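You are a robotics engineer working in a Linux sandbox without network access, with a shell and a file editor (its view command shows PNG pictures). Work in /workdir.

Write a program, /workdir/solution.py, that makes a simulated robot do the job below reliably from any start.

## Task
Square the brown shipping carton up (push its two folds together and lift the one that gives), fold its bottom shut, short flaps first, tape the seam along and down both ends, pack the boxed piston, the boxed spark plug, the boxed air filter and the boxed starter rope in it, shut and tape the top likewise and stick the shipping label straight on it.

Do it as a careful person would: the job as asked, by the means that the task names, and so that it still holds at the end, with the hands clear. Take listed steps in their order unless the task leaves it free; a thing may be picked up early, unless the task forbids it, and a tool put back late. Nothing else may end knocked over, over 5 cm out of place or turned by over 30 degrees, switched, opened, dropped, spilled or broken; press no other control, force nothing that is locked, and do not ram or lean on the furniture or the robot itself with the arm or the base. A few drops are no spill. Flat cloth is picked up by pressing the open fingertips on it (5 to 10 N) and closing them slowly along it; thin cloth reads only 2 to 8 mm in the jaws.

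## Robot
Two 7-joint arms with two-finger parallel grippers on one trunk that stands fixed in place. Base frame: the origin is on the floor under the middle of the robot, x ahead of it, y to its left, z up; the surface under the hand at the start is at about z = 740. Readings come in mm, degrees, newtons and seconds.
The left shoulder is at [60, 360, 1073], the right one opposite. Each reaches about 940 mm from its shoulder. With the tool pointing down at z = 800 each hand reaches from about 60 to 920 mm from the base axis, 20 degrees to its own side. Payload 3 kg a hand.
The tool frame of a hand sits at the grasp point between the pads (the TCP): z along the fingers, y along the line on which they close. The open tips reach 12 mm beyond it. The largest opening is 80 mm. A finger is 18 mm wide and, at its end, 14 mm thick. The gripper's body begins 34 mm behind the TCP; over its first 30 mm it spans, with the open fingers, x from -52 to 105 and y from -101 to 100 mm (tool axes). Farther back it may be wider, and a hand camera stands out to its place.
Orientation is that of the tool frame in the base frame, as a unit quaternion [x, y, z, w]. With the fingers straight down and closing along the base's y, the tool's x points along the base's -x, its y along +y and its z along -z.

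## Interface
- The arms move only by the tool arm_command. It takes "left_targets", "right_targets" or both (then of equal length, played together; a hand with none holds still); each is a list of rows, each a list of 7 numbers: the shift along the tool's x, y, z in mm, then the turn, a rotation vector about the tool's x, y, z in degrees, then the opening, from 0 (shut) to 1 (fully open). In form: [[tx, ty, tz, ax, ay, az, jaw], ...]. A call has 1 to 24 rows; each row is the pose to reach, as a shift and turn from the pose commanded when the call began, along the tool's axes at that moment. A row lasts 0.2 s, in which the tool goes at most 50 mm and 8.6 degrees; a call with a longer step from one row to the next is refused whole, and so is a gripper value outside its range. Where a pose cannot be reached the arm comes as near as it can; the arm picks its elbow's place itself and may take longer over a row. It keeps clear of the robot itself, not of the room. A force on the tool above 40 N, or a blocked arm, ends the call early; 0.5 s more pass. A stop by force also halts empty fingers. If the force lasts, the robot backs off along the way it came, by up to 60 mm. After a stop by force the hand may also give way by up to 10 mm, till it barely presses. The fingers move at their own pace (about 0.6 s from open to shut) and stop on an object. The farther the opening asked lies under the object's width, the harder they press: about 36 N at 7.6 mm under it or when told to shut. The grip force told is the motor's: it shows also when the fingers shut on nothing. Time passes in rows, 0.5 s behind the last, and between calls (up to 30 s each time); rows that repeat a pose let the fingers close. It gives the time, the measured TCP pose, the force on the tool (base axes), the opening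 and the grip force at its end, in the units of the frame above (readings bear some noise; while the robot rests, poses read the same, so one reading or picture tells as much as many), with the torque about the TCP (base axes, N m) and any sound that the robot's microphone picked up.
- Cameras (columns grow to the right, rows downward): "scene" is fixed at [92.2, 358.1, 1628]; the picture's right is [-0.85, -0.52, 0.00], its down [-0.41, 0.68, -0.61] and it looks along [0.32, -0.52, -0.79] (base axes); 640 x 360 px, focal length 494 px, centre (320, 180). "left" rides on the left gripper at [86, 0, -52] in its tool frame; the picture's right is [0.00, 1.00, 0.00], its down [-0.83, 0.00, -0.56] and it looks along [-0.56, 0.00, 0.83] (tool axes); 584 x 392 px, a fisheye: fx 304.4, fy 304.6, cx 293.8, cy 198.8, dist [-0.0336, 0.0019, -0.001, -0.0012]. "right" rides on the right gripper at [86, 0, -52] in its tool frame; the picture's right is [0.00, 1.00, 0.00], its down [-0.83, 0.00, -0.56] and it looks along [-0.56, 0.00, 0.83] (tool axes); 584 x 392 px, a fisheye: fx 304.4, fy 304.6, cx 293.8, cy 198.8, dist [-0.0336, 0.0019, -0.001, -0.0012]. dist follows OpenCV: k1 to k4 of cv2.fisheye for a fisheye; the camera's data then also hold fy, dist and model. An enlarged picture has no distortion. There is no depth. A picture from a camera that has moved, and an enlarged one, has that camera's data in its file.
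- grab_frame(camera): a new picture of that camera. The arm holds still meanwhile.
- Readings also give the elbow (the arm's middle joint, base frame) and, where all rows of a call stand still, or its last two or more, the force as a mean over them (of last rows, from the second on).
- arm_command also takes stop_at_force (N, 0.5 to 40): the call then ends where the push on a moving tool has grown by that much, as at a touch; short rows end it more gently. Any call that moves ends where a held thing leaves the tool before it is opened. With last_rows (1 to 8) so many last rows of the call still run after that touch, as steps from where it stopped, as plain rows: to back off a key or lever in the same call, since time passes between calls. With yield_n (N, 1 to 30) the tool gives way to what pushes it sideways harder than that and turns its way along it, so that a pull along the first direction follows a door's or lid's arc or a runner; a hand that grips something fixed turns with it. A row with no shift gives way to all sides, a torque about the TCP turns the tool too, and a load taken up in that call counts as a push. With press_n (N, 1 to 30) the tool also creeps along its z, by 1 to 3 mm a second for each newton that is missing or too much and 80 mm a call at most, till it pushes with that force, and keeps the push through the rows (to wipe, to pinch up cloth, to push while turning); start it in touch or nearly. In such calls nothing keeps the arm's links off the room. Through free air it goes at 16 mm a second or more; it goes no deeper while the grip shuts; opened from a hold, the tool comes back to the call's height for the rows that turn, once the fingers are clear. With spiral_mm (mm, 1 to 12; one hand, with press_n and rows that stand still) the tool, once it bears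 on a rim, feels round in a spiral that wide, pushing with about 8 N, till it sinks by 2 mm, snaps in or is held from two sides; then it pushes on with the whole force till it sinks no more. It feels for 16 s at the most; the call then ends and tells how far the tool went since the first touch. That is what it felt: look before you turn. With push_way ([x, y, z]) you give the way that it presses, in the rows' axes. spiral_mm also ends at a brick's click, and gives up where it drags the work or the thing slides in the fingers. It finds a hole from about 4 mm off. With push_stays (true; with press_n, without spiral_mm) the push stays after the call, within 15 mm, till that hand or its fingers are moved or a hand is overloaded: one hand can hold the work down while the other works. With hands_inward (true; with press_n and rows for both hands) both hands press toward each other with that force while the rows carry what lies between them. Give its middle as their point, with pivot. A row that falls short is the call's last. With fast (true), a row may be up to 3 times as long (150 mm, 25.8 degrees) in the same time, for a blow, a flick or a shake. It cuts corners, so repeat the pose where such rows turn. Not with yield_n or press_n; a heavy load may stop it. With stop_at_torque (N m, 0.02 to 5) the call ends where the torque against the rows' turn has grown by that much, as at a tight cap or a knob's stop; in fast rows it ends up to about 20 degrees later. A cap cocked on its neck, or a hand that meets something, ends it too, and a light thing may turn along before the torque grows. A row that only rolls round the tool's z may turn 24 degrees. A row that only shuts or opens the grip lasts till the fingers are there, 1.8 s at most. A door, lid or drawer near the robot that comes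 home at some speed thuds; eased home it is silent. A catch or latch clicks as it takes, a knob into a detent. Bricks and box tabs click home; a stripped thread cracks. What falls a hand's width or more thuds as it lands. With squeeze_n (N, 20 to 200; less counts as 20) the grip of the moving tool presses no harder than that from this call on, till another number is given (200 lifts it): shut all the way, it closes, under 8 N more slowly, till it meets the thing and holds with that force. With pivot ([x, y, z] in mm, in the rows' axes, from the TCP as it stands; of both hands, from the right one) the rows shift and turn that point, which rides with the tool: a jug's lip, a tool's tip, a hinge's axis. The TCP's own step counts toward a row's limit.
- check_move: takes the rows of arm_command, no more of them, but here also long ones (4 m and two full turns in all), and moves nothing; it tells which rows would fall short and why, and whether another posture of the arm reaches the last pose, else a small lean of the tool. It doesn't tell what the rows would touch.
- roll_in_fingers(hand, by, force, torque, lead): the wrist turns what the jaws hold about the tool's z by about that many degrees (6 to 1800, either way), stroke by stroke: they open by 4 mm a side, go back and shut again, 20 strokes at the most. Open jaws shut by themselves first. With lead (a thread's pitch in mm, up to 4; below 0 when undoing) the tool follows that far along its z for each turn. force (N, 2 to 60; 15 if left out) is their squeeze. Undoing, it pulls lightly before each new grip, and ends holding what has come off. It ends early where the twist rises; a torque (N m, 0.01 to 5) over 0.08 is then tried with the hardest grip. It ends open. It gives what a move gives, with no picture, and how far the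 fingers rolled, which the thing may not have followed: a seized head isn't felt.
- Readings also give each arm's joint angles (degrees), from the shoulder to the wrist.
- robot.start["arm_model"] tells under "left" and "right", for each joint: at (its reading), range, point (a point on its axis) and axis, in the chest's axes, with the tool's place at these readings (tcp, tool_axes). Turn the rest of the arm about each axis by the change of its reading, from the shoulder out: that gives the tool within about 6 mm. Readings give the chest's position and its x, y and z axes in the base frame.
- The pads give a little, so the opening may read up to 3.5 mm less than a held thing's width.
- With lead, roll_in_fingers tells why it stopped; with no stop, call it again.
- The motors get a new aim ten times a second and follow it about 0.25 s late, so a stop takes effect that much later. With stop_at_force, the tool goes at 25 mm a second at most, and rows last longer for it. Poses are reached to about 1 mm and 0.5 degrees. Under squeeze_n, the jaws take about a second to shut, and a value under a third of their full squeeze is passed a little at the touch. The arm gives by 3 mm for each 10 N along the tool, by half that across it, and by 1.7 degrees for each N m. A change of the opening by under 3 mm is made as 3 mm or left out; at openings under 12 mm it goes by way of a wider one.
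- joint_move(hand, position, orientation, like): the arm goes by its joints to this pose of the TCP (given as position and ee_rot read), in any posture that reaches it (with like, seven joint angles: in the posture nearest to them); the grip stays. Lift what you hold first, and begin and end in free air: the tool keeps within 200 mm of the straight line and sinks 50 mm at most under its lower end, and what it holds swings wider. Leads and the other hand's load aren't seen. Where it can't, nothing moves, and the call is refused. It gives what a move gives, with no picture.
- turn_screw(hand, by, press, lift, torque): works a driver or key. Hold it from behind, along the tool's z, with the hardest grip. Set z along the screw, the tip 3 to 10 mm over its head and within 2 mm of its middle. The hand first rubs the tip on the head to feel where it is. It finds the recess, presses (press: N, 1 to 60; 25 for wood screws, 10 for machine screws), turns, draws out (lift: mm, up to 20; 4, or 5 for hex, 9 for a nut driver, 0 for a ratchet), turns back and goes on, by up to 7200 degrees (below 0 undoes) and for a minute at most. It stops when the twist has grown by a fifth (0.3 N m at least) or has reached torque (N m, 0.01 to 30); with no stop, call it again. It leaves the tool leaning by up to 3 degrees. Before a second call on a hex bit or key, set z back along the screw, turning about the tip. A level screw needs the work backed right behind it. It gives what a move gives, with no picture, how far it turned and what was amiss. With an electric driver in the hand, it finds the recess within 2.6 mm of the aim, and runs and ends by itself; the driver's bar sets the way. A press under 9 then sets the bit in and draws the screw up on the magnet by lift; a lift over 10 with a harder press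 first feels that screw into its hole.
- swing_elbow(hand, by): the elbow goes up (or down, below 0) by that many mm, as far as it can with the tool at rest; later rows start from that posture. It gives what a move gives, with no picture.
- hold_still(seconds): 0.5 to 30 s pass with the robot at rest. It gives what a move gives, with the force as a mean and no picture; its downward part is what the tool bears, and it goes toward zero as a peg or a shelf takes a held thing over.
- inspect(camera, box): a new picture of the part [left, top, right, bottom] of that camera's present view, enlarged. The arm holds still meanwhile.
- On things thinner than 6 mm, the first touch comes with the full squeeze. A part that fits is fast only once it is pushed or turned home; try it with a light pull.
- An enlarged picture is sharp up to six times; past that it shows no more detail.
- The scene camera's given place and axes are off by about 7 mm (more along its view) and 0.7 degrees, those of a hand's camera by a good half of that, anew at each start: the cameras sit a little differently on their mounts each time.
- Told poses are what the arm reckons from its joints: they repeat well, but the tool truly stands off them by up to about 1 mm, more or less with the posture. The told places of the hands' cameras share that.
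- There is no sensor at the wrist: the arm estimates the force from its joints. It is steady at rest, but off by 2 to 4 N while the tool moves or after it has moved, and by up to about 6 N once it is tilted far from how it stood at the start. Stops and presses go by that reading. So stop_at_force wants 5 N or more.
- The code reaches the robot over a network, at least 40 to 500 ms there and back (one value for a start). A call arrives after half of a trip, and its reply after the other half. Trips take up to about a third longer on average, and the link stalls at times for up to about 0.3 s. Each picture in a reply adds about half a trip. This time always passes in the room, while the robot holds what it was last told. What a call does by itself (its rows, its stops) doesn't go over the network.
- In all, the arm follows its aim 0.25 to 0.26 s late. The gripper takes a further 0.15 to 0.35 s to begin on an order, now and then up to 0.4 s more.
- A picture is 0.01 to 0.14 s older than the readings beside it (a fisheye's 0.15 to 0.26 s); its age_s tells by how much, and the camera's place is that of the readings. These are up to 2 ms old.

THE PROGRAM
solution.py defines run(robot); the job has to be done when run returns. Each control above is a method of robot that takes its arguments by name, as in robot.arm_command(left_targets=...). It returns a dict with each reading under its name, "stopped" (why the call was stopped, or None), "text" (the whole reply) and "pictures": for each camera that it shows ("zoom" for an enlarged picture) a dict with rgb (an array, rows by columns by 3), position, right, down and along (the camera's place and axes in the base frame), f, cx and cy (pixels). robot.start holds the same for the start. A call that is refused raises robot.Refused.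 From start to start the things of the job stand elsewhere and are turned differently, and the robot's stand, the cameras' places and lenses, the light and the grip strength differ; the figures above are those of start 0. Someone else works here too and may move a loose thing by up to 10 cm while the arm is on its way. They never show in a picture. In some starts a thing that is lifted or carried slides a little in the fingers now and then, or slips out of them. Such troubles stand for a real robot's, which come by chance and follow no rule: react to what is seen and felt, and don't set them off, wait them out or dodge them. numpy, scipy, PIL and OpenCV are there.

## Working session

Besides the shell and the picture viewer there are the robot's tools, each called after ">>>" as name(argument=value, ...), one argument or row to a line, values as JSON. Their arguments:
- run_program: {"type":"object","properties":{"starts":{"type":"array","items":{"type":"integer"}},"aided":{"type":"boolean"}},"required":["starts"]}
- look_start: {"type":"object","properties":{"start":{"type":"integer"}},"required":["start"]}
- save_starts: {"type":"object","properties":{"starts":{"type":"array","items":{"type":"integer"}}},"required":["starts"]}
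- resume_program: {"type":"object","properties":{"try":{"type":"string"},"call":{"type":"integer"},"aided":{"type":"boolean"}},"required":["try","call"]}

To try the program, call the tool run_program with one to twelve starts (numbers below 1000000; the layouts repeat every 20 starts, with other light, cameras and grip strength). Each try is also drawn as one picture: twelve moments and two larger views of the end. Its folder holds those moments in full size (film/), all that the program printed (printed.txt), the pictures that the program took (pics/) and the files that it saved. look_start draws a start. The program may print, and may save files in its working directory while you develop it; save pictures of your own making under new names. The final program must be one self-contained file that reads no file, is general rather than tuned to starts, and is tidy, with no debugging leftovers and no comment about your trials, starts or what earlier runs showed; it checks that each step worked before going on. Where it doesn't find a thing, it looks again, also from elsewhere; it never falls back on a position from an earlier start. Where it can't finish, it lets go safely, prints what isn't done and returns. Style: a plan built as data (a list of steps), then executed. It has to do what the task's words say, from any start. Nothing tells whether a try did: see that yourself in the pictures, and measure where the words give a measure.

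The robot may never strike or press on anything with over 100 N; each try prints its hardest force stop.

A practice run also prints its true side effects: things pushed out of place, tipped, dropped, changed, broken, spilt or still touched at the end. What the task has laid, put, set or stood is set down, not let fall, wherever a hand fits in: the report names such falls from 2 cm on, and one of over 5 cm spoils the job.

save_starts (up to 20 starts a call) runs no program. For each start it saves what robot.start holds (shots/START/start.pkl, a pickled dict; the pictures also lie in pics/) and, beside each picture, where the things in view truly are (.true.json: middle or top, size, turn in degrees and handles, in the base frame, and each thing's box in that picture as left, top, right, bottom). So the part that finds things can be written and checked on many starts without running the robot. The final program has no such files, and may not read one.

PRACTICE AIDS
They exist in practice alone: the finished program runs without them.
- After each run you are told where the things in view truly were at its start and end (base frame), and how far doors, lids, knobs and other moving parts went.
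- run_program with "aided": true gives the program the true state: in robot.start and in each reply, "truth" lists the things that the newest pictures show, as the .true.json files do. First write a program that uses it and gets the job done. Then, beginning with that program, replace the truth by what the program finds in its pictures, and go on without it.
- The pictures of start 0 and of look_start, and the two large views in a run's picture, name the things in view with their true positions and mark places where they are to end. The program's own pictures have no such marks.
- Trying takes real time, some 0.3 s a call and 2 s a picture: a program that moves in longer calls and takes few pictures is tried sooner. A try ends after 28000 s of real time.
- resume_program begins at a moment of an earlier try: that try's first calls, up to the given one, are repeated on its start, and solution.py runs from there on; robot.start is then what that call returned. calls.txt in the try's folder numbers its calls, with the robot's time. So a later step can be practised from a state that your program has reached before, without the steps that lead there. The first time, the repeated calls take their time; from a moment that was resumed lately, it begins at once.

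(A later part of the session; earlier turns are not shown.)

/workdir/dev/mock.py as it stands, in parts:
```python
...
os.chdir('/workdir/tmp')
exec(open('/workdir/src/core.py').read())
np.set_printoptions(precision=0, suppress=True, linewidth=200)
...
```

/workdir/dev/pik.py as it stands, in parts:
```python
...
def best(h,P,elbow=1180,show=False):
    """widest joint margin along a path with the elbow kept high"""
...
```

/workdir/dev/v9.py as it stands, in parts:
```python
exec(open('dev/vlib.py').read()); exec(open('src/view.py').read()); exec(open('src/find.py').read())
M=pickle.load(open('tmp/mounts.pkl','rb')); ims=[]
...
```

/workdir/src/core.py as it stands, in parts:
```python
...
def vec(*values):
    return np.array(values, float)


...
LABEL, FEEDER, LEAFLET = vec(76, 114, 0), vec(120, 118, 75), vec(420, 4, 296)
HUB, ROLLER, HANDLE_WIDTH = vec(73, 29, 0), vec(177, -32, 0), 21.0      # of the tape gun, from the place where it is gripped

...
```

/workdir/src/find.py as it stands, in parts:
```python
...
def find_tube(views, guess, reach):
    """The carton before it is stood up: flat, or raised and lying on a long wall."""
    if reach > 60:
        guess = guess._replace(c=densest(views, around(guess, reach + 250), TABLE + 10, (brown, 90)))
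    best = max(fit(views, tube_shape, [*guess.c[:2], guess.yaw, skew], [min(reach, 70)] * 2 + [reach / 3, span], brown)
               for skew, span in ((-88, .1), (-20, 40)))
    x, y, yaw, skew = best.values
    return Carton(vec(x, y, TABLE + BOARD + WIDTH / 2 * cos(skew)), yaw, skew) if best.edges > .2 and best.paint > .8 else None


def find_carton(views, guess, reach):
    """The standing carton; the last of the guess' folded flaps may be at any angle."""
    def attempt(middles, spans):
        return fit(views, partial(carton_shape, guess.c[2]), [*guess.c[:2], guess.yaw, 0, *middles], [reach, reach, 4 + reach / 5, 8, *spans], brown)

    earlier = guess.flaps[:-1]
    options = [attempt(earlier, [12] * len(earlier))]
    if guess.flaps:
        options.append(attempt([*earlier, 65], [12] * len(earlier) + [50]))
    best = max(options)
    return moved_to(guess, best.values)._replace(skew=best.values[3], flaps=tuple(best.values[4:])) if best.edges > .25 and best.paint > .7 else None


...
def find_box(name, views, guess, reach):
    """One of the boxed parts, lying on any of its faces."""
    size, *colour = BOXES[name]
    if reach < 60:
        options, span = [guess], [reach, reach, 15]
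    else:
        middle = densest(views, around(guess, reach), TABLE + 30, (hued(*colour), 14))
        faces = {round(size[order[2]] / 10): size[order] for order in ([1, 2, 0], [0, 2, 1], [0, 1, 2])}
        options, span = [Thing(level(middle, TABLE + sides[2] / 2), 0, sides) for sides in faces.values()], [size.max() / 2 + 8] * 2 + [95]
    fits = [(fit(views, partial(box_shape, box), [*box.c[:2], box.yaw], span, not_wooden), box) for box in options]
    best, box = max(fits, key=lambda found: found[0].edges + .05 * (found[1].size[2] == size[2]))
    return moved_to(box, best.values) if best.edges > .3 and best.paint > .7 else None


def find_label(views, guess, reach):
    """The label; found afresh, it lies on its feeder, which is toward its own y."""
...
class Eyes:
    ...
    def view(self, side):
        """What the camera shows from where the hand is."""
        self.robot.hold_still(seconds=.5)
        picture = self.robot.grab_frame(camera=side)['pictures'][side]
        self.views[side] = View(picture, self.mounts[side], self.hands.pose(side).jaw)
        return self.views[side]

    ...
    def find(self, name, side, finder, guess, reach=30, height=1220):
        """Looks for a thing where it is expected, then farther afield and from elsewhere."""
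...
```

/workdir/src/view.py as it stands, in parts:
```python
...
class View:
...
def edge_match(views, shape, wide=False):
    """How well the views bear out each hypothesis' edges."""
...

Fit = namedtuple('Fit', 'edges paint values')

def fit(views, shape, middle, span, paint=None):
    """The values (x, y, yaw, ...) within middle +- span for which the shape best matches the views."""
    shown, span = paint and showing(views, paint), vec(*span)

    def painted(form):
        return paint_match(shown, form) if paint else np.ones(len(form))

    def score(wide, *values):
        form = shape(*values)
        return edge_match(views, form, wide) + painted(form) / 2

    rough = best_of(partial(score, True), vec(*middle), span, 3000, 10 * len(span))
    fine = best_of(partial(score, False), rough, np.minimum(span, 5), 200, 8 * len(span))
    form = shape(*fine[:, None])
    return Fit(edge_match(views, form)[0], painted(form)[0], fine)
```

```bash
cd /workdir && python3 - <<'EOF'
import re
s=open('src/find.py').read()
s=s.replace("""    best = max(fit(views, tube_shape, [*guess.c[:2], guess.yaw, skew], [min(reach, 70)] * 2 + [reach / 3, span], brown)
               for skew, span in ((-88, .1), (-20, 40)))""","""    best = max(fit(views, tube_shape, [*guess.c[:2], guess.yaw, skew], [min(reach, 70)] * 2 + [reach / 3, span], brown)
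               for skew, span in ((-88, .1), (-50, 28), (0, 25)))""")
s=s.replace("options.append(attempt([*earlier, 65], [12] * len(earlier) + [50]))","options.append(attempt([*earlier, 62], [12] * len(earlier) + [52]))")
s=s.replace("key=lambda found: found[0].edges + .05 * (found[1].size[2] == size[2]))","key=lambda found: found[0].edges + .06 * (found[1].size[2] == size[2]))")
s=s.replace("best.edges > .3 and best.paint > .7 else None\n\n\ndef find_label","best.edges > .3 and best.paint > .45 else None\n\n\ndef find_label")
open('src/find.py','w').write(s)
s=open('src/view.py').read()
s=s.replace("Fit = namedtuple('Fit', 'edges paint values')","Fit = namedtuple('Fit', 'score edges paint values')")
s=s.replace("""    return Fit(edge_match(views, form)[0], painted(form)[0], fine)
""","""    return Fit(score(False, *fine[:, None])[0], edge_match(views, form)[0], painted(form)[0], fine)
""")
open('src/view.py','w').write(s)
s=open('src/core.py').read()
s=s.replace("vec(73, 29, 0)","vec(73, 28.5, 0)")
open('src/core.py','w').write(s)
EOF
export OMP_NUM_THREADS=1 OPENBLAS_NUM_THREADS=1; (B=1 python3 dev/v6.py 0 2 4 6 8 10 12 14 16 18 > tmp/o1 2>&1 & B=1 python3 dev/v6.py 1 3 5 7 9 11 13 15 17 19 > tmp/o2 2>&1; wait); cat tmp/o1 tmp/o2 | sed 's/  */ /g' | cut -c1-230
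```

```text
 0 e-214 flat [2 1 0].34,1.00/.31,1.00/.41,.39 gun [-2 0 -1].72,1.00 lab [-1 -1 0].76,.86 leaf [ 473. -189.9] .61,.56
 ston [0 0 0].67,.79/.66,.93[-1 1 0].14,.60/.45,.85[-1 -1 -1].32,.94/.39,.86/.57,.90[-1 0 1].26,.85/.40,.74/.60,.80 7s
 2 e-214 flat [ 2 -1 0].34,1.00/.30,1.00/.39,.55 gun [ 2 -1 0].71,1.00 lab [-2 0 0].71,.90 leaf [ 503.8 -195.8] .58,.56
 ston [3 1 1].65,.86/.67,.88[ 3 -1 0].07,.42/.49,.72[ 0 -2 0].26,.99/.47,.86/.65,.84[ 1 2 -2].32,.78/.24,.78/.56,.77 7s
 4 e-214 flat [ 2 -2 0].33,.99/.28,.99/.30,.64 gun [-1 -2 -1].74,1.00 lab [ 0 -2 0].72,.98 leaf [ 502.6 -275.9] .62,.44
 ston [ 0 0 -1].62,.89/.64,.91[ 1 -1 -1].13,.47/.38,.76[ 2 -2 0].41,.92/.40,.91/.62,.96[ 1 -1 0].28,.94/.32,.85/.60,.83 7s
 6 e-214 flat [2 1 0].34,1.00/.29,1.00/.20,.76 gun [0 1 0].74,1.00 lab [-1 0 0].74,.85 leaf [ 518.3 -161.6] .63,.55
 ston [-1 1 1].64,.90/.62,.96[ 0 1 -1].12,.50/.41,.77[ 0 -1 -1].34,.94/.58,.90/.67,.92[ 0 -1 0].33,.83/.24,.59/.52,.76 7s
 8 e-214 flat [ 1 -2 0].32,1.00/.26,1.00/.22,.63 gun [ 2 -2 0].73,1.00 lab [ 0 -3 0].74,.90 leaf [ 516.7 -202.4] .59,.56
 ston [ 1 -1 0].66,.94/.67,.93[ 0 -1 0].12,.60/.48,.67[ 1 -2 0].32,.92/.47,.85/.62,.92[ 1 -1 0].28,.82/.42,.86/.65,.84 8s
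10 e-214 flat [-2 2 -1].36,1.00/.34,1.00/.37,.39 gun [ 0 -1 -1].75,1.00 lab [-1 2 1].78,.81 leaf [ 473.7 -258.7] .62,.42
 ston [-1 0 -1].62,.82/.62,.89[-1 0 0].29,.72/.42,.81[-1 1 0].32,.99/.42,.91/.57,.90[-1 1 2].37,.93/.40,.83/.63,.76 7s
12 e-214 flat [1 1 0].36,1.00/.30,1.00/.15,.81 gun [-1 1 -1].75,1.00 lab [-1 1 0].75,.90 leaf [ 521.1 -214.8] .63,.33
 ston [1 2 0].61,.98/.61,.99[ 1 0 -1].24,.76/.44,.59[ 1 -1 -2].41,.96/.38,.86/.60,.88[0 0 0].30,.87/.41,.87/.64,.88 7s
14 e-214 flat [3 1 0].30,.95/.27,.94/.20,.71 gun [0 0 0].74,1.00 lab [1 0 0].72,.90 leaf [ 509.9 -342.4] .62,.30
 ston [ 0 0 -1].61,.88/.63,.93[0 2 0].21,.76/.50,.83[0 0 0].34,.98/.53,.87/.58,.90[ 0 0 -1].37,.79/.32,.56/.56,.84 7s
16 e-212 flat [-1 1 0].34,1.00/.30,.67/.29,.61 gun [-1 -1 -1].72,1.00 lab [-2 -3 0].69,.94 leaf [ 498. -301.1] .60,.56
 ston [-1 1 -1].62,.94/.65,.94[-2 0 1].11,.46/.50,.77[ 0 -1 -1].38,.99/.58,.95/.59,.93[-1 0 2].30,.98/.38,.74/.58,.82 7s
18 e-216 flat [1 0 0].31,1.00/.27,.99/.38,.44 gun [-2 0 -1].74,1.00 lab [ 1 -3 0].76,.97 leaf [ 493.4 -353.6] .62,.44
 ston [-1 -1 -1].63,.98/.63,1.00[-1 -1 -1].22,.65/.48,.78[ 2 -1 -2].42,.83/.42,.93/.67,.93[ 1 -3 -1].37,.82/.31,.57/.59,.82 7s
 1 e-214 flat [2 0 0].36,1.00/.32,1.00/.29,.75 gun [ 1 -1 0].73,1.00 lab [-2 0 1].74,.91 leaf [ 535.6 -187.5] .60,.56
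 ston [ 1 0 -1].59,.84/.58,.92[-2 0 1].08,.33/.39,.55[-1 0 1].26,.87/.44,.91/.54,.90[0 1 1].30,.81/.42,.85/.66,.84 7s
 3 e-216 flat [3 0 0].35,1.00/.32,1.00/.40,.49 gun [ 1 -1 0].75,1.00 lab [-1 0 0].76,.89 leaf [529.3 -67. ] .60,.44
 ston [-1 0 -1].65,.94/.66,.97[-1 1 1].19,.52/.46,.77[-1 -1 -1].29,.98/.51,.90/.61,.92[-1 0 0].23,.92/.31,.72/.60,.84 7s
 5 e-218 flat [1 0 0].33,1.00/.34,1.00/.38,.59 gun [ 1 -2 0].71,1.00 lab [-3 -1 0].74,.90 leaf [ 485.3 -225.9] .59,.56
 ston [ 1 1 -1].59,.75/.62,.84[1 1 0].15,.82/.45,.74[ 0 -1 -1].24,.99/.41,.92/.60,.88[ 0 0 -1].41,.92/.47,.84/.68,.87 7s
 7 e-216 flat [1 1 0].30,.93/.26,.94/.34,.59 gun [-1 0 0].73,1.00 lab [-6 2 1].77,.90 leaf [ 555.4 -178.8] .59,.33
 ston [0 1 0].53,.85/.59,.92[-3 -1 1].11,.51/.44,.74[-1 1 2].38,1.00/.41,.87/.58,.85[-6 1 2].22,.98/.26,.82/.50,.91 7s
 9 e-218 flat [ 2 -2 0].34,1.00/.31,.99/.17,.79 gun [-3 -1 -1].75,1.00 lab [ 2 -3 0].74,.81 leaf [ 540.9 -296.1] .61,.44
 ston [ 1 -1 3].58,.99/.56,1.00[-4 -2 -1].16,.98/.34,.69[ 1 -4 -1].35,.92/.40,.83/.56,.90[-1 -3 1].36,.83/.32,.56/.53,.85 7s
11 e-214 flat [ 0 -2 0].33,.99/.28,1.00/.16,.82 gun [-2 -4 -1].71,1.00 lab [2 2 1].68,.95 leaf [ 552.9 -201.2] .61,.33
 ston [ 3 -6 0].63,.97/.65,.96[ 0 0 -1].15,.49/.49,.74[4 3 0].28,.94/.65,.94/.64,.93[2 0 0].34,.79/.34,.76/.57,.87 7s
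13 e-216 flat [ 1 -2 0].34,.99/.29,.99/.34,.45 gun [-3 -5 -1].75,1.00 lab [-3 -1 0].77,.87 leaf [ 553.3 -230.3] .62,.33
 ston [-1 -1 -1].62,.87/.64,.91[ 0 -1 0].09,.47/.48,.83[ 0 -1 -1].31,.96/.38,.84/.59,.89[-1 -1 0].32,.90/.39,.90/.63,.89 7s
15 e-212 flat [3 1 1].33,.99/.26,.99/.29,.96 gun [ 0 -2 -1].72,1.00 lab [-3 1 0].77,.87 leaf [ 525.9 -283.6] .62,.00
 ston [ 3 2 -2].53,.86/.58,.90[-2 0 2].03,.50/.48,.81[0 0 2].33,.98/.46,.82/.60,.85[1 3 0].32,.77/.36,.75/.61,.68 7s
17 e-214 flat [0 0 1].36,1.00/.31,1.00/.23,.68 gun [-3 -1 0].74,1.00 lab [-1 0 1].76,.89 leaf [ 480. -276.6] .63,.44
 ston [ 0 0 -1].59,.83/.60,.91[-1 0 1].10,.64/.47,.75[-1 0 0].26,.90/.55,.92/.64,.94[-1 0 1].36,.98/.28,.74/.58,.81 7s
19 e-214 flat [1 1 1].33,.98/.27,.98/.19,.79 gun [-2 -1 0].74,1.00 lab [-3 -1 0].75,.91 leaf [ 460.8 -172.1] .62,.56
 ston [-1 -1 1].59,.88/.60,.93[-1 -1 0].22,.60/.45,.76[-1 -2 0].26,.96/.50,.91/.63,.94[-1 -1 0].30,.69/.26,.84/.54,.81 7s
```

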